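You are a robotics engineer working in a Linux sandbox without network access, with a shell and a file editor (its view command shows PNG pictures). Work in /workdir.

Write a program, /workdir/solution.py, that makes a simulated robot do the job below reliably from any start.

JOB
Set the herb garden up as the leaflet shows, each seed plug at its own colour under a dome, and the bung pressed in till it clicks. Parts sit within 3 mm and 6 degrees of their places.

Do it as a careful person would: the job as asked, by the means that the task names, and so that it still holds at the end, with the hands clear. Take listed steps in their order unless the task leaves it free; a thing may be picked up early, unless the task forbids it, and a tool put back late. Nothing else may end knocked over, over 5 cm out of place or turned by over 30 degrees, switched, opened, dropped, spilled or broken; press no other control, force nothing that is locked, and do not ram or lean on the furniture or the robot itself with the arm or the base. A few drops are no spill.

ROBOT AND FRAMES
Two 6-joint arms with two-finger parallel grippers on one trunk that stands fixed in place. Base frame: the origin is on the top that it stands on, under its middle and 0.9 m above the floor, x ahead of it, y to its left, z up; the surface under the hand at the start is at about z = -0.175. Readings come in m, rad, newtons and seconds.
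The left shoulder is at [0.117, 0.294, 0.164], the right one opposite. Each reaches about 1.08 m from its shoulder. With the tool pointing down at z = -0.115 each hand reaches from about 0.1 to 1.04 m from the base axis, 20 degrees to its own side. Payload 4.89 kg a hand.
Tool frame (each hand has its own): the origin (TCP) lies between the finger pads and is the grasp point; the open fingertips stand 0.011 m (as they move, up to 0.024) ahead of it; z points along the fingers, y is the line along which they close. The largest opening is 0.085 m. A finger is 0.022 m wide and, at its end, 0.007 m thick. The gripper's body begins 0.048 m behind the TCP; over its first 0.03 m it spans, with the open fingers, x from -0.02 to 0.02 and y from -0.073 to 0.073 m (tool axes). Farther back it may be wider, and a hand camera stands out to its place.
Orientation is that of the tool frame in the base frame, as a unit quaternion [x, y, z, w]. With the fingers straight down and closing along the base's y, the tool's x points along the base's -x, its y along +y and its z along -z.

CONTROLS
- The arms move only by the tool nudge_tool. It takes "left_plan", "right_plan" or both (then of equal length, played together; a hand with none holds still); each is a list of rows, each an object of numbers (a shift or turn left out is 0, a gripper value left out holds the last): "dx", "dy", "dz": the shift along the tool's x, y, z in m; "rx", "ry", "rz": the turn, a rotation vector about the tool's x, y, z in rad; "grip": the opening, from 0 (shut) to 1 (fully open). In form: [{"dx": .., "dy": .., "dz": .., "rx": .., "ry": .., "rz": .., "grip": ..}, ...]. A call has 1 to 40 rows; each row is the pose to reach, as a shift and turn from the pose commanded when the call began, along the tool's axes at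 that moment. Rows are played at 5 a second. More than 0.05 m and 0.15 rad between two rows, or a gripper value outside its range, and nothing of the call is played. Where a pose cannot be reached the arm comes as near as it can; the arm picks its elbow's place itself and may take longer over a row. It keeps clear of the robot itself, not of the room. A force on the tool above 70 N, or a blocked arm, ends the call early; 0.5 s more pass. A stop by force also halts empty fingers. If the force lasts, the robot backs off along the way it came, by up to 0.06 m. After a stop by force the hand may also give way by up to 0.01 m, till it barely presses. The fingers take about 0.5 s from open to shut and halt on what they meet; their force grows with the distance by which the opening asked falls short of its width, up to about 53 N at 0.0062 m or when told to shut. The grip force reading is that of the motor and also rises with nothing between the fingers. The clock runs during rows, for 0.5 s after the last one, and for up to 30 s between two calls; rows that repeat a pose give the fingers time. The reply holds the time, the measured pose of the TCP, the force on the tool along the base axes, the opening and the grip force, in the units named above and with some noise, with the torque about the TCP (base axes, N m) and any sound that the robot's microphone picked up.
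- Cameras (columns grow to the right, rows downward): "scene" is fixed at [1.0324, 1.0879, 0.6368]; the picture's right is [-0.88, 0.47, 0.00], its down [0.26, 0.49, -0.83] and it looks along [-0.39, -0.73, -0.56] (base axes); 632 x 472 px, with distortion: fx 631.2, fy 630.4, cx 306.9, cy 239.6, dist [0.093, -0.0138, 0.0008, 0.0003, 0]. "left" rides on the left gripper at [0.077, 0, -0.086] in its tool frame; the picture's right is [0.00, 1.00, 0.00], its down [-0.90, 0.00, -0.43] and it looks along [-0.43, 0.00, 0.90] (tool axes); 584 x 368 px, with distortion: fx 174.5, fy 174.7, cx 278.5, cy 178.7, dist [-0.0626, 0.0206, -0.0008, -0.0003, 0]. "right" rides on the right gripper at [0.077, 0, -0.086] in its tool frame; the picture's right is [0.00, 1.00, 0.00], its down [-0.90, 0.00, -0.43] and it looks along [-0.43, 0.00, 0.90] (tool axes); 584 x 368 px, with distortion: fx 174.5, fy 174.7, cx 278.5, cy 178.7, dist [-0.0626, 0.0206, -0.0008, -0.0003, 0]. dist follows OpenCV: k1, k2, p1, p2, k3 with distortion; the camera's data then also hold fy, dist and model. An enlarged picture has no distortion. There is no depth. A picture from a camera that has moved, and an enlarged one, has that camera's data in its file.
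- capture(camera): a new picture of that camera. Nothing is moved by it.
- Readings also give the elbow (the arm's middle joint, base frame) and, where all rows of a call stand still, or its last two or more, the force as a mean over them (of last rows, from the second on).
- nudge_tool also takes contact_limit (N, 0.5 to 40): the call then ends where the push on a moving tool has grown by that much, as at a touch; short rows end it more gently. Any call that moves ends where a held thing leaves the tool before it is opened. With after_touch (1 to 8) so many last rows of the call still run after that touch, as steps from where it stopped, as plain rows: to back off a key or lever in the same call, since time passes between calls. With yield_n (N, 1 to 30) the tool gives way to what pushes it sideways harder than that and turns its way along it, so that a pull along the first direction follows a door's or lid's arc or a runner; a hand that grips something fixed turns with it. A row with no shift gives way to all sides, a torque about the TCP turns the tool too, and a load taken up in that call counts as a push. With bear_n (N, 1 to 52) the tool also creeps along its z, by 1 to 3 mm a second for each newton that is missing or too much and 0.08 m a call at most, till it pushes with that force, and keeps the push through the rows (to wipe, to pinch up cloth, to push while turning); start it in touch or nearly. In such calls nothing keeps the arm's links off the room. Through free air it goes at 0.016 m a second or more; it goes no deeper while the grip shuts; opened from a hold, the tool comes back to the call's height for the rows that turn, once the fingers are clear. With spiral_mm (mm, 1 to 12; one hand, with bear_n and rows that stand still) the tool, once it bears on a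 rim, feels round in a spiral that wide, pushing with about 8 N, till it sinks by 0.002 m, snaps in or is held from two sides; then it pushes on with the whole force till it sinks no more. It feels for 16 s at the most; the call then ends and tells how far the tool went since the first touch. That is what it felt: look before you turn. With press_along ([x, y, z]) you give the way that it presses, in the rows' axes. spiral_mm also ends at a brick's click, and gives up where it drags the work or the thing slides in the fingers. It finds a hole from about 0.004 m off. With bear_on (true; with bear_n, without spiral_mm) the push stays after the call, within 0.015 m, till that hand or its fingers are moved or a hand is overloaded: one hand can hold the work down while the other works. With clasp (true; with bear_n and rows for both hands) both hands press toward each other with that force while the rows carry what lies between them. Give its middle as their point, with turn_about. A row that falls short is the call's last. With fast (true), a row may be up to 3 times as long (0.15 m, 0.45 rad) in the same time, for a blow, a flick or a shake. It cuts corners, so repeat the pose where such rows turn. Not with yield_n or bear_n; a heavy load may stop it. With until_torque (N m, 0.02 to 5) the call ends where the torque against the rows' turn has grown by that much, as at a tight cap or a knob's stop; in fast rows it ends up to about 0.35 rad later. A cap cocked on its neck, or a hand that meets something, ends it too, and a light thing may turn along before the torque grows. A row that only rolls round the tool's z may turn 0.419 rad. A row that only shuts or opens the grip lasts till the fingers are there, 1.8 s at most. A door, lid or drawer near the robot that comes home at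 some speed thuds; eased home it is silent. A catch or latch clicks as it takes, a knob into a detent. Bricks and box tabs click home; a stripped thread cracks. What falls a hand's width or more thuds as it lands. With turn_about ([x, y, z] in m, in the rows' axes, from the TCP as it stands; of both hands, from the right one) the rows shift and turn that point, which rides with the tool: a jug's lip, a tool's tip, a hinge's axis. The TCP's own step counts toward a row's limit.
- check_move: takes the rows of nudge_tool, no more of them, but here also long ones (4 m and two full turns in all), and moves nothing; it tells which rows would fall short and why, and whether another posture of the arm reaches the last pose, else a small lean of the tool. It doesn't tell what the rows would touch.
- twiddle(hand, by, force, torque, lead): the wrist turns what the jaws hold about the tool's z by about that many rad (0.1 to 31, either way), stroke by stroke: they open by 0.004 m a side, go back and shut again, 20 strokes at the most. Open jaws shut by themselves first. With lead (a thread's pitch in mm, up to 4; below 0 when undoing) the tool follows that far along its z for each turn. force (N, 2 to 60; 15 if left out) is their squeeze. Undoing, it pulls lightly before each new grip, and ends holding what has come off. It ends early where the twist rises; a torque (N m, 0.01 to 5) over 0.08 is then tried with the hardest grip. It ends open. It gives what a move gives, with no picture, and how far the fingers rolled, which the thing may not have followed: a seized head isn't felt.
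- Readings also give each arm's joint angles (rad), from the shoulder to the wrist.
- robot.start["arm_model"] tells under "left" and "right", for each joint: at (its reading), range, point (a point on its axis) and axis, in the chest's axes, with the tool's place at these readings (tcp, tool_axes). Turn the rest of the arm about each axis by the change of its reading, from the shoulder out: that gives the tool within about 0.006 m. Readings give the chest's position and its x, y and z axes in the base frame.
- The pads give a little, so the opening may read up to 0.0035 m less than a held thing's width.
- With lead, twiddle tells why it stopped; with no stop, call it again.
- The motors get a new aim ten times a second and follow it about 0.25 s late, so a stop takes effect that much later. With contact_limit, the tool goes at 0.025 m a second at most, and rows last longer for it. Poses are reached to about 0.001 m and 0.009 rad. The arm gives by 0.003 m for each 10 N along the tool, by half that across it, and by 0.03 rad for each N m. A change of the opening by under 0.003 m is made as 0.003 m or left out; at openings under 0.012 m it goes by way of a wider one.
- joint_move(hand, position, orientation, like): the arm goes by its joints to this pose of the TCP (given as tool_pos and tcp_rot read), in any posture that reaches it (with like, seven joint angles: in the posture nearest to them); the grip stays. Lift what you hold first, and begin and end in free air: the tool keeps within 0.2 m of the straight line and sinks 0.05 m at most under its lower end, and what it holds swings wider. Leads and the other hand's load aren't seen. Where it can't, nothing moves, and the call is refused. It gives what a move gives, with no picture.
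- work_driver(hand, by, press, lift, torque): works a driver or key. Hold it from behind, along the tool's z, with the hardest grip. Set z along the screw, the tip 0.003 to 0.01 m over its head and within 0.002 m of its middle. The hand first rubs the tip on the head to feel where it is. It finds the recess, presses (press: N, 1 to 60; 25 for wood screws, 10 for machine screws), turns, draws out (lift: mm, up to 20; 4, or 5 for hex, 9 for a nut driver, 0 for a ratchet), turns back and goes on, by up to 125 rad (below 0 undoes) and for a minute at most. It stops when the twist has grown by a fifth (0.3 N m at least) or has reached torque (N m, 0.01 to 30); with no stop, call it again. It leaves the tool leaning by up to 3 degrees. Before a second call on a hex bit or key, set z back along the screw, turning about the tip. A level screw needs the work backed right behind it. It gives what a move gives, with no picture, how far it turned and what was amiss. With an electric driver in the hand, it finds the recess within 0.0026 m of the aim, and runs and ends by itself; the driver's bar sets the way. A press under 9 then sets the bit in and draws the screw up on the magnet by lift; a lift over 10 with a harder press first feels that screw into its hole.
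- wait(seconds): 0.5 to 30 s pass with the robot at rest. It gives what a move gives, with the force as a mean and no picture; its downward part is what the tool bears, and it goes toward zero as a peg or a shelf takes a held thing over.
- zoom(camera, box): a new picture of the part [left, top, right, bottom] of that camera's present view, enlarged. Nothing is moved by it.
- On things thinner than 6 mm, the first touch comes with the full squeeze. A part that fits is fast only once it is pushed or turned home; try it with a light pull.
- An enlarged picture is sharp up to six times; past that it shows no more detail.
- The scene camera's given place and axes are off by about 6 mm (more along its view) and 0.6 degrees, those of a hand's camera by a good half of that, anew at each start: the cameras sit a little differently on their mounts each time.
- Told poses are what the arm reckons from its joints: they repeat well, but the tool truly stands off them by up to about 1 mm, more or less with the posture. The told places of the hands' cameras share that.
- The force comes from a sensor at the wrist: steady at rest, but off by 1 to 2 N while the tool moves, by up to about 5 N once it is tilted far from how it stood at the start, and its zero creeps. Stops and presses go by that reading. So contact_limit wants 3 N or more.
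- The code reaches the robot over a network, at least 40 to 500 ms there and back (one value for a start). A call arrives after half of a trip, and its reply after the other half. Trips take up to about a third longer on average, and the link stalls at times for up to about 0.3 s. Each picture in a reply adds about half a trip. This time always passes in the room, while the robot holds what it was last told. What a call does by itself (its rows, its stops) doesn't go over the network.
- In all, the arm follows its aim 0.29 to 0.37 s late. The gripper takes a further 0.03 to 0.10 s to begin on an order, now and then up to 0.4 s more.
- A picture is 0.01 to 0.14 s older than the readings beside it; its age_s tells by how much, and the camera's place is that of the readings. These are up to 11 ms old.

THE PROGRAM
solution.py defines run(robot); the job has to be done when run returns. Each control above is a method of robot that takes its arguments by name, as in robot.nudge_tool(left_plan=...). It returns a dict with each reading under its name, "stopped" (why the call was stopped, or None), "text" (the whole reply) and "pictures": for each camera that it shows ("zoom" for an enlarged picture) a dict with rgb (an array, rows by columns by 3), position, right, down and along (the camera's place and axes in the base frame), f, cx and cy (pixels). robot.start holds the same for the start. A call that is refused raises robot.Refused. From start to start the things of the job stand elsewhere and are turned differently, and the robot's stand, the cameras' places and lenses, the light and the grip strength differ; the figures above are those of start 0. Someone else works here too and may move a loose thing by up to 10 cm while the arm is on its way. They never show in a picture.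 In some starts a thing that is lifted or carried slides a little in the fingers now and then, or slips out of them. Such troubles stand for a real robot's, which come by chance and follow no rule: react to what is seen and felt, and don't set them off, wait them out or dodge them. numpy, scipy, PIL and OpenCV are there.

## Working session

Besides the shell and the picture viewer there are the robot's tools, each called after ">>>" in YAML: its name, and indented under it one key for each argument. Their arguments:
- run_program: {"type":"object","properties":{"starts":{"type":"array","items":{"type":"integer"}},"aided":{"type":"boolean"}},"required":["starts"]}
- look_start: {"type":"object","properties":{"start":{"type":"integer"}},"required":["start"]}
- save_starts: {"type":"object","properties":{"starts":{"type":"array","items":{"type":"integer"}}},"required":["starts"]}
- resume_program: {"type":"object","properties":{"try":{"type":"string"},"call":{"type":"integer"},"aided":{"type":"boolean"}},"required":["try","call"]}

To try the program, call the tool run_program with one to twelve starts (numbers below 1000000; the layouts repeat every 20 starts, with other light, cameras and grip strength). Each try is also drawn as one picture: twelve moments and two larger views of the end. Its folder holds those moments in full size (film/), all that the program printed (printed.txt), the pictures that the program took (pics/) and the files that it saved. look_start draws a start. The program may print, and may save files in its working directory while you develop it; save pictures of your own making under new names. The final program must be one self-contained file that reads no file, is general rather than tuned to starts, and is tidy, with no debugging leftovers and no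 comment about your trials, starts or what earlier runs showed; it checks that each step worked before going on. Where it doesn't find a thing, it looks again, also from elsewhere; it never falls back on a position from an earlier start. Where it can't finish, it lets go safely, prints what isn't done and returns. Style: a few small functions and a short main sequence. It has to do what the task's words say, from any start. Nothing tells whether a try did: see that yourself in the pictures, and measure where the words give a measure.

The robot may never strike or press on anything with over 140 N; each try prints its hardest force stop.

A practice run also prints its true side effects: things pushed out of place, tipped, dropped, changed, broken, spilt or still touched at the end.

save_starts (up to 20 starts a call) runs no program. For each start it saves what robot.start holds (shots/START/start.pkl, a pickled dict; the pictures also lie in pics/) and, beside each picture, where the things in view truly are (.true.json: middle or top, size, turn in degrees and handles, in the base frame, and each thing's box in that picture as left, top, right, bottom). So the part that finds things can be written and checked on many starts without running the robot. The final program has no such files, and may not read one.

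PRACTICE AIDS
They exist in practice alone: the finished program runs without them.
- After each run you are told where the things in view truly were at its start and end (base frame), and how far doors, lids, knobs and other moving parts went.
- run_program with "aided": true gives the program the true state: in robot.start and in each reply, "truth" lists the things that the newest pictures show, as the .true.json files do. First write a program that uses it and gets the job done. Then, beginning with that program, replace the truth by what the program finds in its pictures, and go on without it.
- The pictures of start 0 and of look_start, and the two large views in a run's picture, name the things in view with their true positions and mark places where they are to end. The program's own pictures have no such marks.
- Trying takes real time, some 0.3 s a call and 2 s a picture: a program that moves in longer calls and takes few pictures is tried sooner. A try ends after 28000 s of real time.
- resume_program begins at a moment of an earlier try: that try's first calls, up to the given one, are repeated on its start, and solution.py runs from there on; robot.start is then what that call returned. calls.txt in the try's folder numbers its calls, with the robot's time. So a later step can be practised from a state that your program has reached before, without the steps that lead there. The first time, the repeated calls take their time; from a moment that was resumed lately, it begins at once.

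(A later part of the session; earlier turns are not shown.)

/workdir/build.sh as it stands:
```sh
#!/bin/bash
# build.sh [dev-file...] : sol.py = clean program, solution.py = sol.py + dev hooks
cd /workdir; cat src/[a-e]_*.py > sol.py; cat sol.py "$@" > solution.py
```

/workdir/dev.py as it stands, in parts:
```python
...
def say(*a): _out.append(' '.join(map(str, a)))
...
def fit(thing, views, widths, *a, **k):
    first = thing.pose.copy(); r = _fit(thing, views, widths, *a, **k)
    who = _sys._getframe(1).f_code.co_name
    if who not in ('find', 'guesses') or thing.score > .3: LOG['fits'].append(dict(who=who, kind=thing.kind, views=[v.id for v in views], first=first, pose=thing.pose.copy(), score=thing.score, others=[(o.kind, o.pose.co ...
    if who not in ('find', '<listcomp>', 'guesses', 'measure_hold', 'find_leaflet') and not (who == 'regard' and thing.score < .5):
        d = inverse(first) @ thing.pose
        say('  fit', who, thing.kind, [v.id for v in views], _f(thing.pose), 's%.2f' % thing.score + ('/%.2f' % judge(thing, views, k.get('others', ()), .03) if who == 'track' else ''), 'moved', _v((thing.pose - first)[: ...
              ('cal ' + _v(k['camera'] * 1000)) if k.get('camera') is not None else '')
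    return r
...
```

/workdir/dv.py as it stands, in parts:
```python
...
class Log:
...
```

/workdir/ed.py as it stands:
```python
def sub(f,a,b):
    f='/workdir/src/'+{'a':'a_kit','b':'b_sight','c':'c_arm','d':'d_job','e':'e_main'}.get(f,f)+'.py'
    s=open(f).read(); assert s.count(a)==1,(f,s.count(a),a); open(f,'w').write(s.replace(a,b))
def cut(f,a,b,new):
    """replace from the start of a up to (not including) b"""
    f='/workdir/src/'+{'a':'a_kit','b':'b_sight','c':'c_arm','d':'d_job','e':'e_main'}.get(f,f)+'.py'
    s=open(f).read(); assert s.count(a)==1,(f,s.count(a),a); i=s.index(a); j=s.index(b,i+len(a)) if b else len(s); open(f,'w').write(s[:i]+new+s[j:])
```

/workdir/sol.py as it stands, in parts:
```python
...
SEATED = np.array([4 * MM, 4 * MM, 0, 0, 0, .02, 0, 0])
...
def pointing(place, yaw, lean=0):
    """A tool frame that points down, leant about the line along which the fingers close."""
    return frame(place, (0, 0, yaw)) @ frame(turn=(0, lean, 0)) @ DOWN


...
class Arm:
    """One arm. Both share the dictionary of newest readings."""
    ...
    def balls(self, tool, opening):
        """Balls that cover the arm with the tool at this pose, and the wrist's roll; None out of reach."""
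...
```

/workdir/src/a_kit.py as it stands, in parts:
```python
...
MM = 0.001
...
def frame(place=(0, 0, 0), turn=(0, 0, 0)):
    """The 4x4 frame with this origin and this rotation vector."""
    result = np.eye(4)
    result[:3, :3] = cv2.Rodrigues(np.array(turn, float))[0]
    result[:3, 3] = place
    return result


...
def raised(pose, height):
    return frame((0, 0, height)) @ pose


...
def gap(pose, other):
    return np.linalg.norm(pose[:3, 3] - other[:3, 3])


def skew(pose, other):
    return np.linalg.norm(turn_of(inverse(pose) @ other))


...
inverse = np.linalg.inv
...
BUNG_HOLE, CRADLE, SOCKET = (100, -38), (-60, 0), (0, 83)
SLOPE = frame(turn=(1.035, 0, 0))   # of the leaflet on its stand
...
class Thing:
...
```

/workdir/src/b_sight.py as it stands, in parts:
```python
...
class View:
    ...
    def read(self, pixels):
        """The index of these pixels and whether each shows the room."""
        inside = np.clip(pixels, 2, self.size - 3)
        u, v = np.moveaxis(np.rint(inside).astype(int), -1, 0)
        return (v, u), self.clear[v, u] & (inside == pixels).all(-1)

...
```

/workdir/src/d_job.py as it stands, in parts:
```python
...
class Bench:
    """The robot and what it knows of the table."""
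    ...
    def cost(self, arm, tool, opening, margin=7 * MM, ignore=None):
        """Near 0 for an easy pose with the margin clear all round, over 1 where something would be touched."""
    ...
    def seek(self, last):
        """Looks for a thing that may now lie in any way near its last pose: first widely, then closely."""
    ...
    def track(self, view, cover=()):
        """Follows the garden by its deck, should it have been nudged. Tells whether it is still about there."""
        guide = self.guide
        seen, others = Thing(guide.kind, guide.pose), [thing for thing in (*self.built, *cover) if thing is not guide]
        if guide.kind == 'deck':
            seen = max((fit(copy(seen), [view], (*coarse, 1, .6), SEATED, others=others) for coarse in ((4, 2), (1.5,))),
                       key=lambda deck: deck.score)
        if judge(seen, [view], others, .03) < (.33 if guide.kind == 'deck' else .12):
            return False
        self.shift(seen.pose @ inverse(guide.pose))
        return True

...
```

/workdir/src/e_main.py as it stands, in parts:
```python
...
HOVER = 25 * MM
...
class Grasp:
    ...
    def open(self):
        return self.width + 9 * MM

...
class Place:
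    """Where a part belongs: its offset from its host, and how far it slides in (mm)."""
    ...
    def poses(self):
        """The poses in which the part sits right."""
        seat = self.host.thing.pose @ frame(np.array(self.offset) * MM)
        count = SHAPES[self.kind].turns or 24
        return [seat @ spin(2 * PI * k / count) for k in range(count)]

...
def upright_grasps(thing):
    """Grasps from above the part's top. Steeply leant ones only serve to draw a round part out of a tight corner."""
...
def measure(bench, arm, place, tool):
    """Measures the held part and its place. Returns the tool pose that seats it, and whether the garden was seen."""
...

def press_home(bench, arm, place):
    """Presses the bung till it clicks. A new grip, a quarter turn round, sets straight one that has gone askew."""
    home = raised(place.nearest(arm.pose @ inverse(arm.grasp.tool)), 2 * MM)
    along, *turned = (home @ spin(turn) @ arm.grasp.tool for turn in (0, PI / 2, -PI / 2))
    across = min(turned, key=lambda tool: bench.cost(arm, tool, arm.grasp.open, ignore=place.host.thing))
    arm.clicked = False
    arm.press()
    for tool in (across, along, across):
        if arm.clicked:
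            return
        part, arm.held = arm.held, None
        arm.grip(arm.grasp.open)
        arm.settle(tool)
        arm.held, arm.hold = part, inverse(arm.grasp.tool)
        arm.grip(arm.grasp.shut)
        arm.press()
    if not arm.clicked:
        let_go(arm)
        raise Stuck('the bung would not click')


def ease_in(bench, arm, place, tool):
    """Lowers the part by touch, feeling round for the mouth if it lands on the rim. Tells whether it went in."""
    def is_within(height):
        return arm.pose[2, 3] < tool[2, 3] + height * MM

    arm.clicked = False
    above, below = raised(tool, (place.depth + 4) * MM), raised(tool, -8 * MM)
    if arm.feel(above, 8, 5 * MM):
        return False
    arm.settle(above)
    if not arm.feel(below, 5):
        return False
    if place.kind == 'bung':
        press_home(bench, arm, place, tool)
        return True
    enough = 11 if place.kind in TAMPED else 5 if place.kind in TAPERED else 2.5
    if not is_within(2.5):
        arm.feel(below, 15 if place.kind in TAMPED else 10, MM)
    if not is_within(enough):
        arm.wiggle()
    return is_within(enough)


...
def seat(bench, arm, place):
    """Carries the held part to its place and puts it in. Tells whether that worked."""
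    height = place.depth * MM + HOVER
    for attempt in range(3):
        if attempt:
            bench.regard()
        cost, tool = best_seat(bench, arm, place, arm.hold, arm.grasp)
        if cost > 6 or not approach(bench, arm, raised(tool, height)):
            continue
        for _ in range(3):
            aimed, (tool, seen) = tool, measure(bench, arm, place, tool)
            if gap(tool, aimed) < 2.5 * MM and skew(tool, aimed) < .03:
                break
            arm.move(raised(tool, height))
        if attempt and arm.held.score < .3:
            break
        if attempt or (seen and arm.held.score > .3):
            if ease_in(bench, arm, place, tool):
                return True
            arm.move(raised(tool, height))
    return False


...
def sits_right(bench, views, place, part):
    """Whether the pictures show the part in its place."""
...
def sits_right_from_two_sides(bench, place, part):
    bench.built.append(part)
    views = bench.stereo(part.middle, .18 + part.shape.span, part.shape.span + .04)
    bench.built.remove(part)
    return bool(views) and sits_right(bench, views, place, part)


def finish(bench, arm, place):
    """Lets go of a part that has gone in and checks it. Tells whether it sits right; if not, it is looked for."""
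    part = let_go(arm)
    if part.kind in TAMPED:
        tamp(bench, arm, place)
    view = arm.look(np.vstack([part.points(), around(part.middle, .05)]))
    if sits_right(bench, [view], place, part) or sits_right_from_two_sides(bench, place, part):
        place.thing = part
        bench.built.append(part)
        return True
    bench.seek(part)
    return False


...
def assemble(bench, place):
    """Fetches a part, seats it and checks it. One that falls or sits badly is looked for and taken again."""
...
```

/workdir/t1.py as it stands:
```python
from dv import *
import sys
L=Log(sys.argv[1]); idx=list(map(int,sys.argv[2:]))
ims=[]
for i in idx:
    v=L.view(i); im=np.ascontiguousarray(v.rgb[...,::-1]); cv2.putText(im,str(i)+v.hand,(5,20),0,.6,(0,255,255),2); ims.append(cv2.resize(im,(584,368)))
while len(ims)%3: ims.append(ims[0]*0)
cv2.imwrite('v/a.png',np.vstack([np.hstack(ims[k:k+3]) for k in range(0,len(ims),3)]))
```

```bash
cd /workdir && python3 - <<'E'
from ed import *
sub('e','''    arm.clicked = False
    above, below''','''    above, below''')
sub('e','''        press_home(bench, arm, place, tool)
        return True
''','''        press_home(bench, arm, place)
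        return True
''')
sub('e','''    height = place.depth * MM + HOVER
    for attempt in range(3):
''','''    height = place.depth * MM + HOVER
    if place.kind == 'bung' and gap(arm.pose @ arm.hold, place.poses()[0]) < 7 * MM:
        press_home(bench, arm, place)   # drawing it out of its hole again would lift the deck
        return True
    for attempt in range(3):
''')
sub('e','''    if sits_right(bench, [view], place, part) or sits_right_from_two_sides(bench, place, part):
''','''    clicked = part.kind == 'bung' and arm.clicked
    if sits_right(bench, [view], place, part) or clicked or sits_right_from_two_sides(bench, place, part):
''')
sub('d','''            seen = max((fit(copy(seen), [view], (*coarse, 1, .6), SEATED, others=others) for coarse in ((4, 2), (1.5,))),
''','''            seen = max((fit(copy(seen), [view], (*coarse, 1, .6), SEATED, others) for coarse in ((4, 2), (1.5,))),
''')
E
awk 'length>120' src/*.py
cat > mkres.py <<'E'
# usage: mkres.py MODE -> res.py, a practice-only tail that rebuilds the state of 036_start5217 at the bung step
import sys, pickle, base64, zlib, numpy as np
L=pickle.load(open('runs/036_start5217/log.pkl','rb')); S=pickle.load(open('shots/5217/start.pkl','rb'))
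for p in S['pictures'].values(): p['rgb']=np.full_like(p['rgb'],128)
del S['pictures']['scene']
e=L['events'][2]; cal={v['hand']:(v['cal'],v['cast']) for v in L['views']}
leaf=[f for f in L['fits'] if f['kind']=='leaflet' and f['who']=='survey'][-1]['pose']
blob=base64.b64encode(zlib.compress(pickle.dumps(dict(S=S,built=e['built'],loose=e['loose'],level=e['level'],cal=cal,leaf=leaf)))).decode()
open('res.py','w').write('''
import base64 as _b, zlib as _z
MODE = %r
ST = _pk.loads(_z.decompress(_b.b64decode(%r)))
def _run(robot):
    robot.start = {**ST['S'], **{k: v for k, v in robot.start.items() if k != 'pictures'}}
    bench = Bench(robot)
    bench.built = [Thing(k, p, .7) for k, p in ST['built']]; bench.loose = [Thing(k, p, .7) for k, p in ST['loose']]; bench.level = ST['level']
    bench.scenery = [Thing('leaflet', ST['leaf']), Thing('lee', ST['leaf'] @ inverse(SLOPE))]
    bench.spots = [np.array([.4785, .3616, -.1715])]
    for arm in bench.arms:
        arm.correction[:], arm.cast[:] = ST['cal'][arm.name]
        rests = [frame(arm.base * (1, 1, 0), (0, 0, arm.side * swing)) @ pointing((.44, 0, bench.level + .4), 0) for swing in (-.2, 0, .3, .6, .9)]
        rests = [pose for pose in rests if bench.cost(arm, pose, .085, .025) < .5] or rests[:1]
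        arm.rests = [(pose, arm.balls(pose, .085)[0]) for pose in rests]
    arm = bench.arms[1]; tank = Place('tank', None, (0, 0, 0), 0, bench.built[0]); deck = Place('deck', tank, (0, 0, 62), 8, bench.guide)
    place = Place('bung', deck, (*BUNG_HOLE, 0), 6)
    part = Thing('bung', place.poses()[0])
    if MODE[0] == 'C':
        bench.seek(part); assemble(bench, place)
    else:
        arm.grasp = min((g for g in upright_grasps(part) if g.cost < .01), key=lambda g: skew(part.pose @ g.tool, arm.pose))
        arm.held, arm.hold, arm.origin = part, frame((0, 0, .0033)) @ inverse(arm.grasp.tool), pointing((.7334, -.2623, -.1346), 0)
        try:
            if MODE[0] == 'A':
                press = Arm.press
                def skip(self): Arm.press = press
                Arm.press = skip
                press_home(bench, arm, place)
            if MODE[0] == 'D':
                tool, seen = measure(bench, arm, place, raised(arm.pose, -.031))
                ease_in(bench, arm, place, tool @ frame((float(MODE[1]) * MM, float(MODE[2]) * MM, 0)))
            say('finish', finish(bench, arm, place))
        except Slipped as slip:
            say('SLIPPED'); any(map(bench.seek, slip.args)); assemble(bench, place)
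    print('\\n'.join(l[:150] for l in _out))
''' % (sys.argv[1:], blob))
E
python3 mkres.py A && sed -i "s/if who not in ('find', '<listcomp>',/if who == '<genexpr>' and thing.kind == 'deck': who = 'track'; k = dict(k, others=a[1]); LOG['fits'][-1].update(who=who, others=[(o.kind, o.pose.copy()) for o in a[1]])\n    if who not in ('find', '<listcomp>',/" dev.py && ./build.sh dev.py res.py && python3 -c "import solution"
```

```text
(no output)
```

>>> resume_program:
  try: "036_start5217"
  call: 486
  aided: true

```text
start 5217: the program ran to its end; ended at 1123 s after 15 calls; force stops 0; side effects: none; picture: runs/038_start5217/film.png
truly, at the start (base frame, m): herb garden tank middle [0.571, 0.154, -0.14], turned -72.0 degrees; little water pump middle [0.637, -0.044, -0.149], turned 90.0 degrees; planting deck middle [0.435, -0.146, -0.158], turned 90.0 degrees; black net cup middle [0.404, 0.359, -0.15], turned 90.0 degrees; basil seed plug middle [0.478, 0.487, -0.144], turned 90.0 degrees; clear sprouting dome middle [0.404, 0.551, -0.154], turned 90.0 degrees; black net cup middle [0.404, 0.487, -0.15], turned 90.0 degrees; chive seed plug middle [0.717, 0.468, -0.148], turned -153.0 degrees; clear sprouting dome middle [0.478, 0.359, -0.154], turned 90.0 degrees; black net cup middle [0.478, 0.423, -0.15], turned 90.0 degrees; dill seed plug middle [0.404, 0.423, -0.144], turned 90.0 degrees; clear sprouting dome middle [0.552, 0.487, -0.154], turned 90.0 degrees; black net cup middle [0.478, 0.551, -0.15], turned 90.0 degrees; mint seed plug middle [0.56, 0.411, -0.144], turned -93.0 degrees; clear sprouting dome middle [0.626, 0.359, -0.154], turned 90.0 degrees; black net cup middle [0.552, 0.359, -0.15], turned 90.0 degrees
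truly, at the end (base frame, m): herb garden tank middle [0.57, 0.155, -0.14], turned -72.0 degrees; little water pump middle [0.537, 0.207, -0.141], turned -177.0 degrees; planting deck middle [0.554, 0.15, -0.1], turned -73.0 degrees; black net cup middle [0.542, 0.099, -0.116], turned 60.0 degrees; basil seed plug middle [0.549, 0.245, -0.106], turned 62.0 degrees; clear sprouting dome middle [0.543, 0.099, -0.087], turned -27.0 degrees; black net cup middle [0.516, 0.186, -0.116], turned 52.0 degrees; chive seed plug middle [0.517, 0.185, -0.106], turned 179.0 degrees; clear sprouting dome middle [0.55, 0.244, -0.087], turned 30.0 degrees; black net cup middle [0.549, 0.245, -0.116], turned 30.0 degrees; dill seed plug middle [0.578, 0.157, -0.106], turned 47.0 degrees; clear sprouting dome middle [0.604, 0.068, -0.087], turned 36.0 degrees; black net cup middle [0.604, 0.069, -0.116], turned 18.0 degrees; mint seed plug middle [0.542, 0.099, -0.106], turned -121.0 degrees; clear sprouting dome middle [0.578, 0.157, -0.087], turned 77.0 degrees; black net cup middle [0.577, 0.157, -0.116], turned 51.0 degrees
  #1 t1103 right  [548.4 42.5 -70.7] F [-0.5 -0.3 1.1] open 31.2 0.1  
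  #5 t1111 right  [549.0 44.2 -73.0] F [0.4 -3.3 2.9] open 21.5 56.4  
  #6 t1112 right  [549.0 44.3 -73.0] F [-0.8 -4.5 7.6] open 21.5 55.8  
  #7 t1113 right  [549.1 44.2 -73.0] F [-3.1 -3.2 12.2] open 21.5 56.3  
  #8 t1114 right  [549.0 44.3 -74.3] F [-1.3 -5.0 16.8] open 21.5 56.2  
  #9 t1116 right  [549.0 44.5 -75.8] F [-2.5 -6.4 22.6] open 21.5 55.8  !! {'heard': 'snap'}
  #10 t1117 right  [549.0 44.4 -75.8] F [2.2 0.1 10.6] open 21.5 55.8  
  #11 t1118 right  [548.9 44.3 -75.8] F [3.7 1.3 3.6] open 21.5 55.8  
  #12 t1120 right  [548.9 44.4 -75.8] F [-0.1 -0.6 0.7] open 31.2 0.0  
  fit track deck [0] (554.3 151.6 -112.3) y-73 t0.0 s0.38/0.61 moved [-0.5 -0.3 0.0] [0.0 0.0 -0.3] 
  fit track deck [0] (554.2 151.2 -112.3) y-73 t0.0 s0.40/0.63 moved [-0.6 -0.7 0.0] [0.0 0.0 -0.5] 
  fit sits_right bung [0] (547.3 44.4 -112.7) y-73 t1.7 s0.79 moved [0.1 -0.0 -0.4] [1.6 0.5 0.0] 
  fit sits_right bung [0] (546.7 44.2 -112.3) y-73 t0.0 s0.77 moved [-0.6 -0.3 0.0] [0.0 0.0 0.0] 
  sits bung True in tank (99.5 -37.8 62.0) y0 t0.0
finish True
real 97 s cpu 2 s
```

```bash
cd /workdir && python3 mkres.py C && ./build.sh dev.py res.py && python3 -c "import solution"; ls runs | tail -3
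```

```text
036_start5215
036_start5217
038_start5217
```

>>> resume_program:
  try: "036_start5217"
  call: 491
  aided: true

```text
start 5217: the program crashed; ended at 1419 s after 114 calls; force stops 0; side effects: none; picture: runs/039_start5217/film.png
truly, at the start (base frame, m): herb garden tank middle [0.571, 0.154, -0.14], turned -72.0 degrees; little water pump middle [0.637, -0.044, -0.149], turned 90.0 degrees; planting deck middle [0.435, -0.146, -0.158], turned 90.0 degrees; black net cup middle [0.404, 0.359, -0.15], turned 90.0 degrees; basil seed plug middle [0.478, 0.487, -0.144], turned 90.0 degrees; clear sprouting dome middle [0.404, 0.551, -0.154], turned 90.0 degrees; black net cup middle [0.404, 0.487, -0.15], turned 90.0 degrees; chive seed plug middle [0.717, 0.468, -0.148], turned -153.0 degrees; clear sprouting dome middle [0.478, 0.359, -0.154], turned 90.0 degrees; black net cup middle [0.478, 0.423, -0.15], turned 90.0 degrees; dill seed plug middle [0.404, 0.423, -0.144], turned 90.0 degrees; clear sprouting dome middle [0.552, 0.487, -0.154], turned 90.0 degrees; black net cup middle [0.478, 0.551, -0.15], turned 90.0 degrees; mint seed plug middle [0.56, 0.411, -0.144], turned -93.0 degrees; clear sprouting dome middle [0.626, 0.359, -0.154], turned 90.0 degrees; black net cup middle [0.552, 0.359, -0.15], turned 90.0 degrees
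truly, at the end (base frame, m): herb garden tank middle [0.57, 0.155, -0.14], turned -72.0 degrees; planting deck middle [0.554, 0.15, -0.1], turned -73.0 degrees; black net cup middle [0.543, 0.099, -0.116], turned 60.0 degrees; basil seed plug middle [0.549, 0.245, -0.106], turned 62.0 degrees; clear sprouting dome middle [0.543, 0.099, -0.087], turned -28.0 degrees; black net cup middle [0.516, 0.185, -0.116], turned 52.0 degrees; chive seed plug middle [0.517, 0.185, -0.106], turned 179.0 degrees; clear sprouting dome middle [0.55, 0.244, -0.087], turned 30.0 degrees; black net cup middle [0.549, 0.245, -0.116], turned 30.0 degrees; dill seed plug middle [0.579, 0.156, -0.106], turned 47.0 degrees; clear sprouting dome middle [0.604, 0.068, -0.087], turned 36.0 degrees; black net cup middle [0.604, 0.068, -0.116], turned 18.0 degrees; mint seed plug middle [0.543, 0.098, -0.106], turned -121.0 degrees; clear sprouting dome middle [0.578, 0.157, -0.087], turned 77.0 degrees; black net cup middle [0.578, 0.157, -0.116], turned 51.0 degrees; thyme seed plug middle [0.604, 0.069, -0.106], turned 47.0 degrees
real 434 s cpu 77 s
Traceback (most recent call last):
  File "solution.py", line 1800, in run
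    _run(_Spy(robot))
    ~~~~^^^^^^^^^^^^^
  File "solution.py", line 1825, in _run
    bench.seek(part); assemble(bench, place)
                      ~~~~~~~~^^^^^^^^^^^^^^
  File "solution.py", line 1764, in new
    r = old(*a, **k)
  File "solution.py", line 1663, in assemble
    arm = fetch(bench, place)
  File "solution.py", line 1486, in fetch
    raise Stuck(f'the {place.kind} could not be picked up')
<run_path>.Stuck: the bung could not be picked up
```

```bash
cd /workdir && cut -c1-200 runs/039_start5217/dev.txt | head -60; wc -l sol.py
```

```text
  #4 t1125 left  [645.1 271.4 100.0] F [-0.4 -0.1 0.3] open 53.2 0.0  
  SEEK 0 bung [0, 1] [547.7 42.7 -99.1] t5 0.21 | [549.5 41.9 -89.3] t23 0.11
    CLOSE 1 bung [2, 3] [547.7 42.7 -99.1] t5 0.00
== bung (100, -38, 0) cpu 16 call 11
  NO PLAN [('bung', '(1009.9 3.9 -171.3) y0 t0.0')]
  plan cost 0.41 left (937.8 310.5 -171.3) y0 t0.0 tool [937.8 310.5 -134.2] y-0 l0 of 2 
  fit inspect bung [18] (942.8 305.9 -171.2) y0 t0.0 s0.04 moved [5.0 -4.6 0.1] [0.0 0.0 0.0] 
  plan cost 0.34 left (980.5 402.5 -171.4) y0 t0.0 tool [977.1 402.5 -132.7] y-0 l-10 of 3 
  fit inspect bung [20] (981.0 399.1 -171.5) y0 t0.0 s0.14 moved [0.5 -3.5 -0.1] [0.0 0.0 0.0] 
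  plan cost 0.39 left (948.6 401.0 -171.4) y0 t0.0 tool [948.6 401.0 -134.2] y30 l0 of 2 
  fit inspect bung [22] (952.9 398.3 -171.4) y0 t0.0 s0.02 moved [4.3 -2.7 -0.1] [0.0 0.0 0.0] 
  plan cost 0.45 left (939.0 357.9 -171.3) y0 t0.0 tool [939.0 357.9 -134.2] y-0 l0 of 2 
  fit inspect bung [24] (942.3 356.7 -171.3) y0 t0.0 s-0.01 moved [3.3 -1.2 0.0] [0.0 0.0 0.0] 
  plan cost 0.48 left (946.0 298.6 -171.3) y0 t0.0 tool [946.0 298.6 -134.2] y75 l0 of 2 
  fit inspect bung [26] (946.0 298.6 -171.3) y0 t0.0 s0.00 moved [0.0 0.0 0.0] [0.0 0.0 0.0] 
  plan cost 0.54 left (969.2 332.7 -171.2) y0 t0.0 tool [965.8 332.7 -132.5] y-0 l-10 of 2 
  fit inspect bung [28] (970.5 341.7 -171.4) y0 t0.0 s0.14 moved [1.3 9.1 -0.2] [0.0 0.0 0.0] 
  plan cost 0.82 left (989.9 419.4 -171.2) y0 t0.0 tool [986.4 425.4 -131.5] y120 l20 of 2 
  plan cost 1.02 left (983.8 445.8 -171.3) y0 t0.0 tool [981.1 456.0 -133.3] y105 l32 of 2 REST [489.0 361.6 -133.5] y-0 l32
  plan cost 1.20 left (983.8 445.8 -171.3) y0 t0.0 tool [982.1 448.8 -132.6] y120 l10 of 2 
  plan cost 1.26 left (989.9 419.4 -171.2) y0 t0.0 tool [987.1 429.6 -133.2] y105 l32 of 2 REST [489.0 361.6 -133.5] y-0 l32
  plan cost 1.29 left (983.8 445.8 -171.3) y0 t0.0 tool [980.0 431.9 -136.4] y-105 l46 of 2 REST [492.9 361.6 -136.6] y-0 l46
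  plan cost 1.33 left (983.8 445.8 -171.3) y0 t0.0 tool [980.0 431.9 -136.4] y75 l-46 of 2 REST [478.5 376.0 -136.6] y-90 l-46
  fit inspect bung [30] (983.8 445.8 -171.3) y0 t0.0 s0.00 moved [0.0 0.0 0.0] [0.0 0.0 0.0] 
  plan cost 0.64 left (989.9 419.4 -171.2) y0 t0.0 tool [986.6 418.6 -132.5] y15 l-10 of 1 
  fit inspect bung [32] (990.2 418.5 -171.4) y0 t0.0 s0.02 moved [0.3 -0.9 -0.1] [0.0 0.0 0.0] 
  plan cost 0.44 left (937.9 354.2 -171.4) y0 t0.0 tool [937.9 354.2 -134.3] y75 l0 of 1 
  fit inspect bung [38] (937.9 354.2 -171.4) y0 t0.0 s0.00 moved [0.0 0.0 0.0] [0.0 0.0 0.0] 
  NO PLAN [('bung', '(1012.6 1.4 -171.3) y0 t0.0')]
Traceback (most recent call last):
  File "solution.py", line 1800, in run
    _run(_Spy(robot))
    ~~~~^^^^^^^^^^^^^
  File "solution.py", line 1825, in _run
    bench.seek(part); assemble(bench, place)
                      ~~~~~~~~^^^^^^^^^^^^^^
  File "solution.py", line 1764, in new
    r = old(*a, **k)
  File "solution.py", line 1663, in assemble
    arm = fetch(bench, place)
  File "solution.py", line 1486, in fetch
    raise Stuck(f'the {place.kind} could not be picked up')
<run_path>.Stuck: the bung could not be picked up

1716 sol.py
```

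```bash
cd /workdir && python3 t1.py 039_start5217 0 1 2 3 16 17
```

```text
(no output)
```

View /workdir/v/a.png

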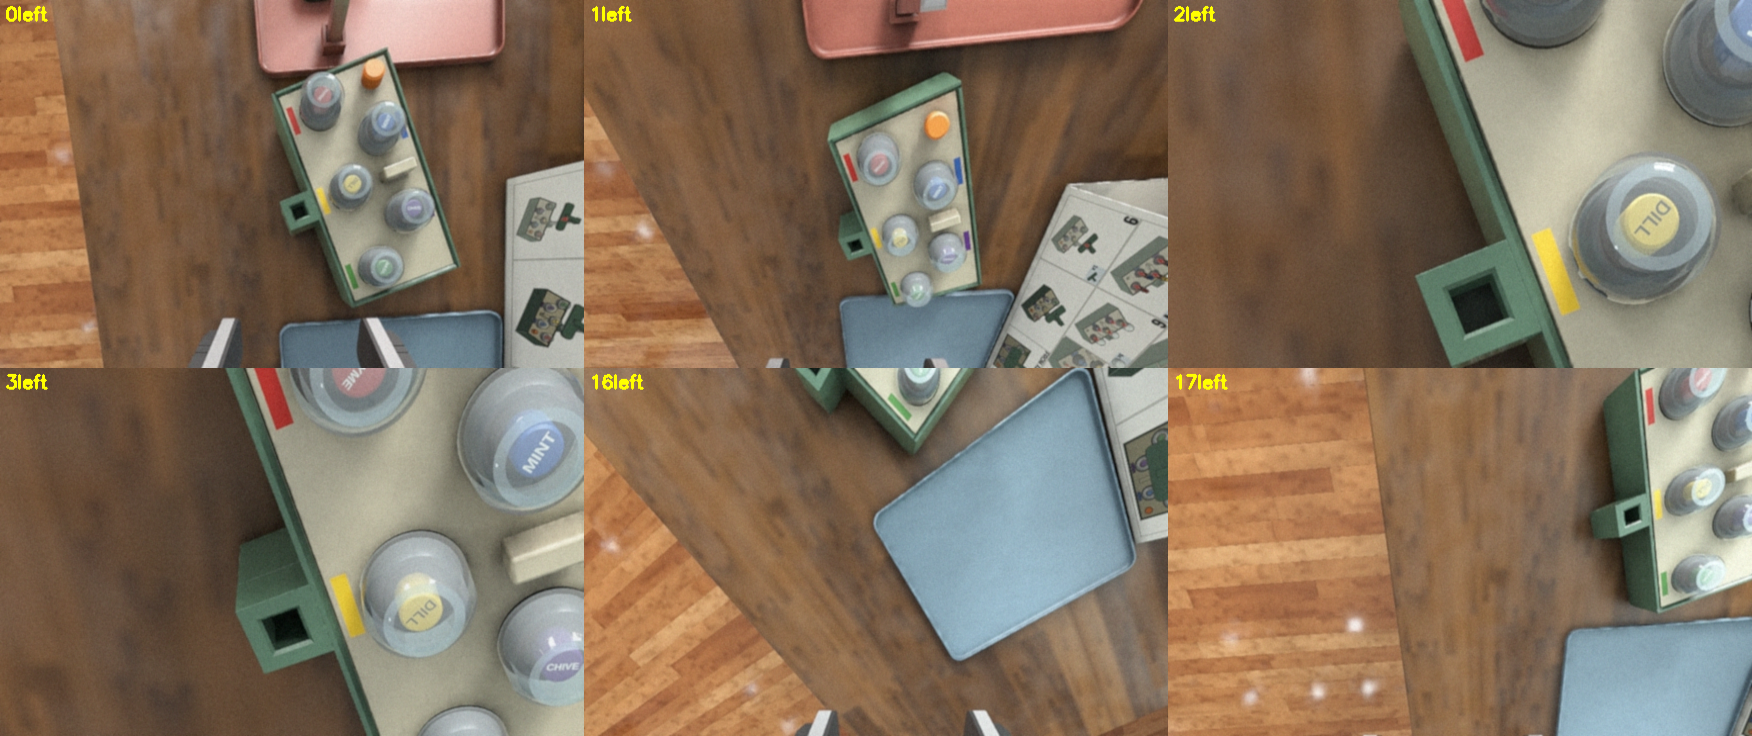

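```bash
cd /workdir && python3 - <<'E'
s=open('mkres.py').read()
s=s.replace("""    robot.start = {**ST['S'], **{k: v for k, v in robot.start.items() if k != 'pictures'}}
    bench = Bench(robot)
""","""    now, robot.start = robot.start, ST['S']
    bench = Bench(robot); bench.arms[0].readings.update(now)
""")
open('mkres.py','w').write(s)
E
python3 mkres.py C && ./build.sh dev.py res.py && python3 -c "import solution"
cat > t45.py <<'E'
from dv import *
import os,re
L=Log('039_start5217')
print('phantoms',sorted(round(f['score'],2) for f in L.fits if f['kind']=='bung' and f['who'] in('find','<listcomp>','<genexpr>') and f['score']>.33))
real=[];fake=[]
for d in sorted(glob.glob('runs/03[0-6]_*'))+sorted(glob.glob('runs/029_*')):
    txt=open(d+'/dev.txt').read(); m=re.findall(r'fit inspect bung \[\d+\] \((\S+) (\S+) (\S+)\).* s0\.[5-9]',txt)
    if not m: continue
    p=np.array(m[0],float)/1000; L=Log(os.path.basename(d)); best={}
    for f in L.fits:
        if f['kind']=='bung' and f['who'] in('find','<listcomp>','<genexpr>') and f['score']>.25 and f['pose'][2,3]<p[2]+.02:
            if np.linalg.norm(f['pose'][:3,3]-p)<.012: k=tuple(f['views']); best[k]=max(best.get(k,0),f['score'])
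            elif f['score']>.33: fake.append((round(f['score'],2),os.path.basename(d),len(f['views'])))
    real+=[(round(s,2),len(k),L.V[k[0]]['who']) for k,s in best.items()]
print('real multi',sorted(float(r[0]) for r in real if r[1]>1)); print('real single',sorted((float(r[0]),r[2]) for r in real if r[1]==1)); print('fake',[(float(a),b,c) for a,b,c in sorted(fake)])
E
python3 t45.py; sed -n '/^def find(/,/^def find_leaflet/p' src/b_sight.py | head -50
```

```text
phantoms [np.float64(0.34), np.float64(0.34), np.float64(0.34), np.float64(0.34), np.float64(0.35), np.float64(0.36), np.float64(0.37), np.float64(0.37), np.float64(0.38), np.float64(0.39), np.float64(0.4), np.float64(0.47), np.float64(0.48), np.float64(0.51), np.float64(0.52), np.float64(0.52), np.float64(0.57), np.float64(0.6), np.float64(0.66)]
real multi [0.31, 0.32, 0.34, 0.35, 0.36, 0.4, 0.4, 0.41, 0.41, 0.43, 0.44, 0.45, 0.46, 0.46, 0.46, 0.48, 0.48, 0.49, 0.49, 0.5, 0.5, 0.5, 0.51, 0.53, 0.54, 0.54, 0.55, 0.57]
real single [(0.34, 'visit'), (0.38, 'inspect'), (0.45, 'inspect'), (0.52, 'inspect'), (0.54, 'inspect'), (0.55, 'inspect'), (0.58, 'inspect'), (0.61, 'inspect'), (0.63, 'inspect'), (0.65, 'visit'), (0.67, 'inspect'), (0.67, 'visit'), (0.69, 'inspect'), (0.69, 'inspect'), (0.7, 'inspect'), (0.7, 'inspect'), (0.71, 'inspect'), (0.72, 'inspect'), (0.72, 'inspect'), (0.73, 'inspect'), (0.73, 'inspect'), (0.74, 'inspect'), (0.74, 'inspect'), (0.74, 'inspect'), (0.75, 'visit'), (0.76, 'inspect'), (0.76, 'inspect'), (0.76, 'inspect'), (0.77, 'inspect'), (0.77, 'inspect'), (0.78, 'inspect'), (0.78, 'inspect'), (0.78, 'inspect'), (0.78, 'inspect'), (0.79, 'inspect'), (0.79, 'inspect'), (0.79, 'inspect'), (0.79, 'inspect'), (0.79, 'inspect'), (0.8, 'inspect'), (0.8, 'inspect'), (0.8, 'inspect'), (0.81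, 'inspect'), (0.81, 'inspect')]
fake [(0.34, '031_start37', 1), (0.34, '033_start67', 1), (0.34, '034_start140', 1), (0.35, '033_start111', 1), (0.35, '033_start48', 1), (0.35, '034_start140', 1), (0.35, '034_start142', 1), (0.35, '034_start143', 1), (0.36, '033_start67', 1), (0.37, '031_start25', 1), (0.37, '033_start111', 1), (0.37, '034_start140', 1), (0.38, '033_start48', 6), (0.39, '032_start76', 1), (0.39, '036_start5213', 1), (0.4, '029_start1043', 1), (0.4, '032_start76', 1), (0.41, '033_start67', 1), (0.41, '034_start142', 1), (0.42, '029_start1043', 1), (0.42, '034_start143', 1), (0.43, '033_start111', 1), (0.44, '032_start76', 1), (0.44, '034_start142', 1), (0.45, '034_start145', 1), (0.45, '036_start5213', 1), (0.45, '036_start5217', 1), (0.46, '034_start140', 1), (0.47, '031_start91', 1), (0.47, '033_start111', 1), (0.48, '034_start145', 1), (0.5, '032_start76', 1), (0.51, '032_start54', 1), (0.51, '033_start41', 1), (0.51, '034_start143', 1), (0.51, '036_start5217', 1), (0.52, '030_start20', 1), (0.55, '033_start41', 1), (0.57, '033_start48', 1), (0.58, '034_start142', 1), (0.59, '033_start111', 1), (0.6, '032_start76', 1), (0.6, '034_start145', 1), (0.61, '033_start41', 1), (0.62, '032_start54', 1), (0.62, '034_start143', 1), (0.62, '034_start145', 1), (0.63, '034_start145', 1), (0.64, '033_start48', 1), (0.67, '033_start41', 1), (0.67, '034_start145', 1), (0.69, '033_start41', 1), (0.72, '033_start48', 1), (0.72, '033_start67', 1), (0.73, '036_start5215', 1), (0.73, '036_start5217', 1), (0.74, '032_start54', 1), (0.74, '033_start41', 1), (0.75, '032_start54', 1), (0.75, '033_start48', 1), (0.75, '033_start48', 1), (0.76, '029_start1043', 1), (0.76, '032_start54', 1), (0.78, '033_start48', 1), (0.79, '032_start54', 1), (0.79, '033_start111', 1), (0.79, '033_start67',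 1), (0.82, '034_start143', 1)]
def find(kind, views, level, count, centre=(.45, 0), reach=.8):
    """Candidates for things of one kind that stand on the level, the likeliest first."""
    shape = SHAPES[kind]
    step = np.clip(shape.radius / 24, 2 * MM, 9 * MM)
    points, tangents = shape.rims[:, :3], shape.rims[:, 3:6]
    heights = np.round(points[:, 2] / (2 * step)) * 2 * step
    usable = (abs(tangents[:, 2]) < .1) & (shape.distance(points + 2 * MM * UP) > .5 * MM)
    yaws = np.arange(0, 2 * PI / shape.turns, 1.3 * step / shape.radius) if shape.turns else [0]
    grid = ground(centre, reach, step, level)
    scores = np.zeros((len(yaws), *grid.shape[:2]), np.float32)
    for height, colour in set(zip(heights[usable], shape.rims[usable, 6])):
        group = usable & (heights == height) & (shape.rims[:, 6] == colour)
        field = edge_map(views, grid + (0, 0, points[group, 2].mean()), int(colour))
        for score, yaw in zip(scores, yaws):
            score += correlate(field, carry(spin(yaw), points[group]) / step, carry(spin(yaw), tangents[group]))
    scores /= usable.sum()
    likely = scores.max(0) > .1
    scores[:, likely] *= crowned(shape, views, grid[likely])
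    found = [Thing(kind, frame(grid[row, column], (0, 0, yaws[turn])))
             for turn, row, column in peaks(scores, (min(len(yaws), 15), 7, 7), count)]
    for thing in found:
        fit(thing, views, max(shape.radius / MM, 20) / np.array([6, 12, 24, 48, 80]), STANDING)
        thing.score *= crowned(shape, views, thing.pose[:3, 3])
    return sorted(found, key=lambda thing: -thing.score)


def find_leaflet(views, level):
```

>>> resume_program:
  try: "036_start5217"
  call: 491
  aided: true

```text
start 5217: the program ran to its end; ended at 1198 s after 31 calls; force stops 0; side effects: none; picture: runs/040_start5217/film.png
truly, at the start (base frame, m): herb garden tank middle [0.571, 0.154, -0.14], turned -72.0 degrees; little water pump middle [0.637, -0.044, -0.149], turned 90.0 degrees; planting deck middle [0.435, -0.146, -0.158], turned 90.0 degrees; black net cup middle [0.404, 0.359, -0.15], turned 90.0 degrees; basil seed plug middle [0.478, 0.487, -0.144], turned 90.0 degrees; clear sprouting dome middle [0.404, 0.551, -0.154], turned 90.0 degrees; black net cup middle [0.404, 0.487, -0.15], turned 90.0 degrees; chive seed plug middle [0.717, 0.468, -0.148], turned -153.0 degrees; clear sprouting dome middle [0.478, 0.359, -0.154], turned 90.0 degrees; black net cup middle [0.478, 0.423, -0.15], turned 90.0 degrees; dill seed plug middle [0.404, 0.423, -0.144], turned 90.0 degrees; clear sprouting dome middle [0.552, 0.487, -0.154], turned 90.0 degrees; black net cup middle [0.478, 0.551, -0.15], turned 90.0 degrees; mint seed plug middle [0.56, 0.411, -0.144], turned -93.0 degrees; clear sprouting dome middle [0.626, 0.359, -0.154], turned 90.0 degrees; black net cup middle [0.552, 0.359, -0.15], turned 90.0 degrees
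truly, at the end (base frame, m): herb garden tank middle [0.57, 0.155, -0.14], turned -72.0 degrees; planting deck middle [0.554, 0.149, -0.1], turned -73.0 degrees; black net cup middle [0.542, 0.098, -0.116], turned 60.0 degrees; basil seed plug middle [0.549, 0.245, -0.106], turned 62.0 degrees; clear sprouting dome middle [0.543, 0.098, -0.087], turned -28.0 degrees; black net cup middle [0.516, 0.185, -0.116], turned 53.0 degrees; chive seed plug middle [0.517, 0.185, -0.106], turned 179.0 degrees; clear sprouting dome middle [0.549, 0.244, -0.087], turned 30.0 degrees; black net cup middle [0.549, 0.244, -0.116], turned 30.0 degrees; dill seed plug middle [0.578, 0.156, -0.106], turned 47.0 degrees; clear sprouting dome middle [0.604, 0.068, -0.087], turned 37.0 degrees; black net cup middle [0.604, 0.068, -0.116], turned 18.0 degrees; mint seed plug middle [0.542, 0.098, -0.106], turned -121.0 degrees; clear sprouting dome middle [0.578, 0.156, -0.087], turned 77.0 degrees; black net cup middle [0.577, 0.156, -0.116], turned 51.0 degrees; thyme seed plug middle [0.604, 0.069, -0.106], turned 47.0 degrees
  fit recheck post [0, 1] (574.3 -44.8 -171.0) y-0 t0.0 s0.67 moved [-0.1 0.1 0.8] [0.0 0.0 -0.1] 
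  SEEK 0 bung [0, 1] [548.6 42.3 -99.8] t6 0.49 | [547.1 41.6 -98.9] t11 0.48
    CLOSE 1 bung [2, 3] [548.8 42.6 -99.9] t6 0.54 | [548.8 42.6 -100.0] t6 0.53
== bung (100, -38, 0) cpu 35 call 8
  plan cost 0.50 left (548.2 43.7 -111.0) y-72 t6.4 tool [550.0 40.0 -74.1] y-57 l6 of 1 
  fit inspect bung [4] (548.0 42.9 -111.0) y-72 t6.4 s0.76 moved [-0.2 -0.8 -0.0] [0.0 -0.0 -0.0] 
  #18 t1182 left contact_limit=4 [550.2 39.6 -73.4] F [-0.7 -0.2 0.9] open 31.2 0.1  
  #19 t1183 left  [549.5 39.3 -73.0] F [-0.8 0.0 0.6] open 22.0 56.2  
  #20 t1185 left  [549.5 39.3 -73.0] F [-2.2 0.6 5.6] open 22.0 55.9  
  #21 t1186 left  [549.6 39.2 -73.1] F [-4.2 1.8 13.0] open 22.0 55.6  
  #22 t1187 left  [549.6 39.2 -73.1] F [-5.3 0.8 20.1] open 22.0 55.4  
  #23 t1188 left  [549.4 38.9 -74.7] F [-4.5 2.2 21.5] open 22.0 55.4  
  #24 t1189 left  [549.4 39.0 -74.7] F [-6.4 2.2 31.2] open 22.0 56.0  
  #25 t1190 left  [548.9 40.5 -76.2] F [-8.8 3.9 37.3] open 22.0 56.5  !! {'heard': 'snap'}
  #26 t1191 left  [548.8 40.5 -76.2] F [0.6 1.8 8.7] open 22.0 56.7  
  #27 t1192 left  [548.8 40.3 -76.2] F [1.1 3.1 4.2] open 22.0 56.4  
  #28 t1194 left  [548.8 40.3 -76.3] F [-1.4 -0.3 0.3] open 31.2 0.1  
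  fit track deck [5] (555.2 149.2 -112.3) y-73 t0.0 s0.65/0.89 moved [0.4 -2.7 0.0] [0.0 0.0 -0.8] 
  fit track deck [5] (555.2 149.2 -112.3) y-73 t0.0 s0.65/0.89 moved [0.4 -2.7 0.0] [0.0 0.0 -0.8] 
  fit sits_right bung [5] (548.1 42.3 -112.9) y-73 t0.3 s0.77 moved [0.3 -0.2 -0.6] [-0.3 0.0 0.0] 
  fit sits_right bung [5] (548.1 42.5 -112.3) y-73 t0.0 s0.77 moved [0.0 0.1 0.0] [0.0 0.0 0.0] 
  sits bung True in tank (99.6 -37.0 62.0) y0 t0.0
real 189 s cpu 43 s
```

```bash
cd /workdir && sed -i "s/                tool, seen = measure(bench, arm, place, raised(arm.pose, -.031))/                bench.shift(frame((.0005, -.002, 0))); tool, seen = measure(bench, arm, place, raised(arm.pose, -.031))/" mkres.py && python3 mkres.py D 0 2.2 && ./build.sh dev.py res.py && python3 -c "import solution"
```

```text
(no output)
```

>>> resume_program:
  try: "036_start5217"
  call: 470
  aided: true

```text
start 5217: the program ran to its end; ended at 1104 s after 17 calls; force stops 0; side effects: none; picture: runs/041_start5217/film.png
truly, at the start (base frame, m): herb garden tank middle [0.571, 0.154, -0.14], turned -72.0 degrees; little water pump middle [0.637, -0.044, -0.149], turned 90.0 degrees; planting deck middle [0.435, -0.146, -0.158], turned 90.0 degrees; black net cup middle [0.404, 0.359, -0.15], turned 90.0 degrees; basil seed plug middle [0.478, 0.487, -0.144], turned 90.0 degrees; clear sprouting dome middle [0.404, 0.551, -0.154], turned 90.0 degrees; black net cup middle [0.404, 0.487, -0.15], turned 90.0 degrees; chive seed plug middle [0.717, 0.468, -0.148], turned -153.0 degrees; clear sprouting dome middle [0.478, 0.359, -0.154], turned 90.0 degrees; black net cup middle [0.478, 0.423, -0.15], turned 90.0 degrees; dill seed plug middle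 [0.404, 0.423, -0.144], turned 90.0 degrees; clear sprouting dome middle [0.552, 0.487, -0.154], turned 90.0 degrees; black net cup middle [0.478, 0.551, -0.15], turned 90.0 degrees; mint seed plug middle [0.56, 0.411, -0.144], turned -93.0 degrees; clear sprouting dome middle [0.626, 0.359, -0.154], turned 90.0 degrees; black net cup middle [0.552, 0.359, -0.15], turned 90.0 degrees
truly, at the end (base frame, m): herb garden tank middle [0.571, 0.154, -0.14], turned -72.0 degrees; little water pump middle [0.537, 0.206, -0.141], turned -176.0 degrees; planting deck middle [0.554, 0.15, -0.1], turned -72.0 degrees; black net cup middle [0.543, 0.098, -0.116], turned 60.0 degrees; basil seed plug middle [0.549, 0.245, -0.106], turned 62.0 degrees; clear sprouting dome middle [0.544, 0.098, -0.087], turned -28.0 degrees; black net cup middle [0.516, 0.185, -0.116], turned 53.0 degrees; chive seed plug middle [0.518, 0.184, -0.106], turned 179.0 degrees; clear sprouting dome middle [0.549, 0.244, -0.087], turned 31.0 degrees; black net cup middle [0.549, 0.244, -0.116], turned 30.0 degrees; dill seed plug middle [0.579, 0.156, -0.106], turned 47.0 degrees; clear sprouting dome middle [0.605, 0.068, -0.087], turned 37.0 degrees; black net cup middle [0.605, 0.068, -0.116], turned 18.0 degrees; mint seed plug middle [0.543, 0.098, -0.106], turned -120.0 degrees; clear sprouting dome middle [0.579, 0.156, -0.087], turned 77.0 degrees; black net cup middle [0.578, 0.156, -0.116], turned 51.0 degrees
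  hold bung [0] (549.1 45.4 -81.9) y-73 t0.2 s0.60 moved [-0.4 1.0 0.0] [0.1 0.9 0.0]
  fit track deck [0] (555.4 150.2 -112.3) y-72 t0.0 s0.49/0.65 moved [0.1 0.3 0.0] [0.0 0.0 0.1] 
  fit track deck [0] (555.4 150.2 -112.3) y-72 t0.0 s0.49/0.66 moved [0.1 0.2 0.0] [0.0 0.0 0.1] 
  #2 t1085 right contact_limit=8 [547.6 41.8 -62.0] F [0.0 -0.2 0.9] open 21.5 56.2  
  #6 t1090 right contact_limit=5 [548.1 42.7 -67.2] F [-0.1 0.0 0.7] open 21.5 56.4 touch 
  #7 t1092 right  [548.1 42.8 -67.3] F [-1.7 -1.1 5.9] open 21.5 55.7  
  #8 t1093 right  [548.1 42.7 -67.3] F [-0.6 -0.8 9.6] open 21.5 55.9  
  #9 t1094 right  [549.3 42.9 -69.1] F [-0.1 -0.4 14.9] open 21.5 56.2  
  #10 t1095 right  [549.1 43.0 -70.4] F [2.2 -2.6 19.8] open 21.5 55.8  
  #11 t1096 right  [549.4 42.8 -72.7] F [1.9 -0.1 24.7] open 21.5 56.4  !! {'heard': 'snap'}
  #12 t1097 right  [548.3 42.4 -72.7] F [7.6 0.9 9.4] open 21.5 55.7  
  #13 t1098 right  [548.3 42.4 -72.7] F [6.8 0.3 3.0] open 21.5 55.8  
  eased bung True off [0.5 0.1 -0.8]
  #14 t1100 right  [548.3 42.5 -72.7] F [-0.3 -0.5 0.5] open 31.2 0.0  
  fit track deck [1] (554.5 149.9 -112.3) y-73 t0.0 s0.61/0.78 moved [-0.9 -0.3 0.0] [0.0 0.0 -0.3] 
  fit track deck [1] (554.5 149.9 -112.3) y-73 t0.0 s0.62/0.79 moved [-0.9 -0.3 0.0] [0.0 0.0 -0.3] 
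  fit sits_right bung [1] (548.3 43.1 -113.3) y-73 t0.7 s0.78 moved [0.0 -0.0 -1.0] [0.4 -0.5 0.0] 
  fit sits_right bung [1] (548.1 43.0 -112.3) y-73 t0.0 s0.78 moved [-0.2 -0.1 0.0] [0.0 0.0 -0.0] 
  sits bung True in tank (99.5 -37.5 62.0) y0 t0.0
finish True
real 106 s cpu 3 s
```

```bash
cd /workdir && python3 mkres.py D -2.5 -2.5 && ./build.sh dev.py res.py && python3 -c "import solution"
```

```text
(no output)
```

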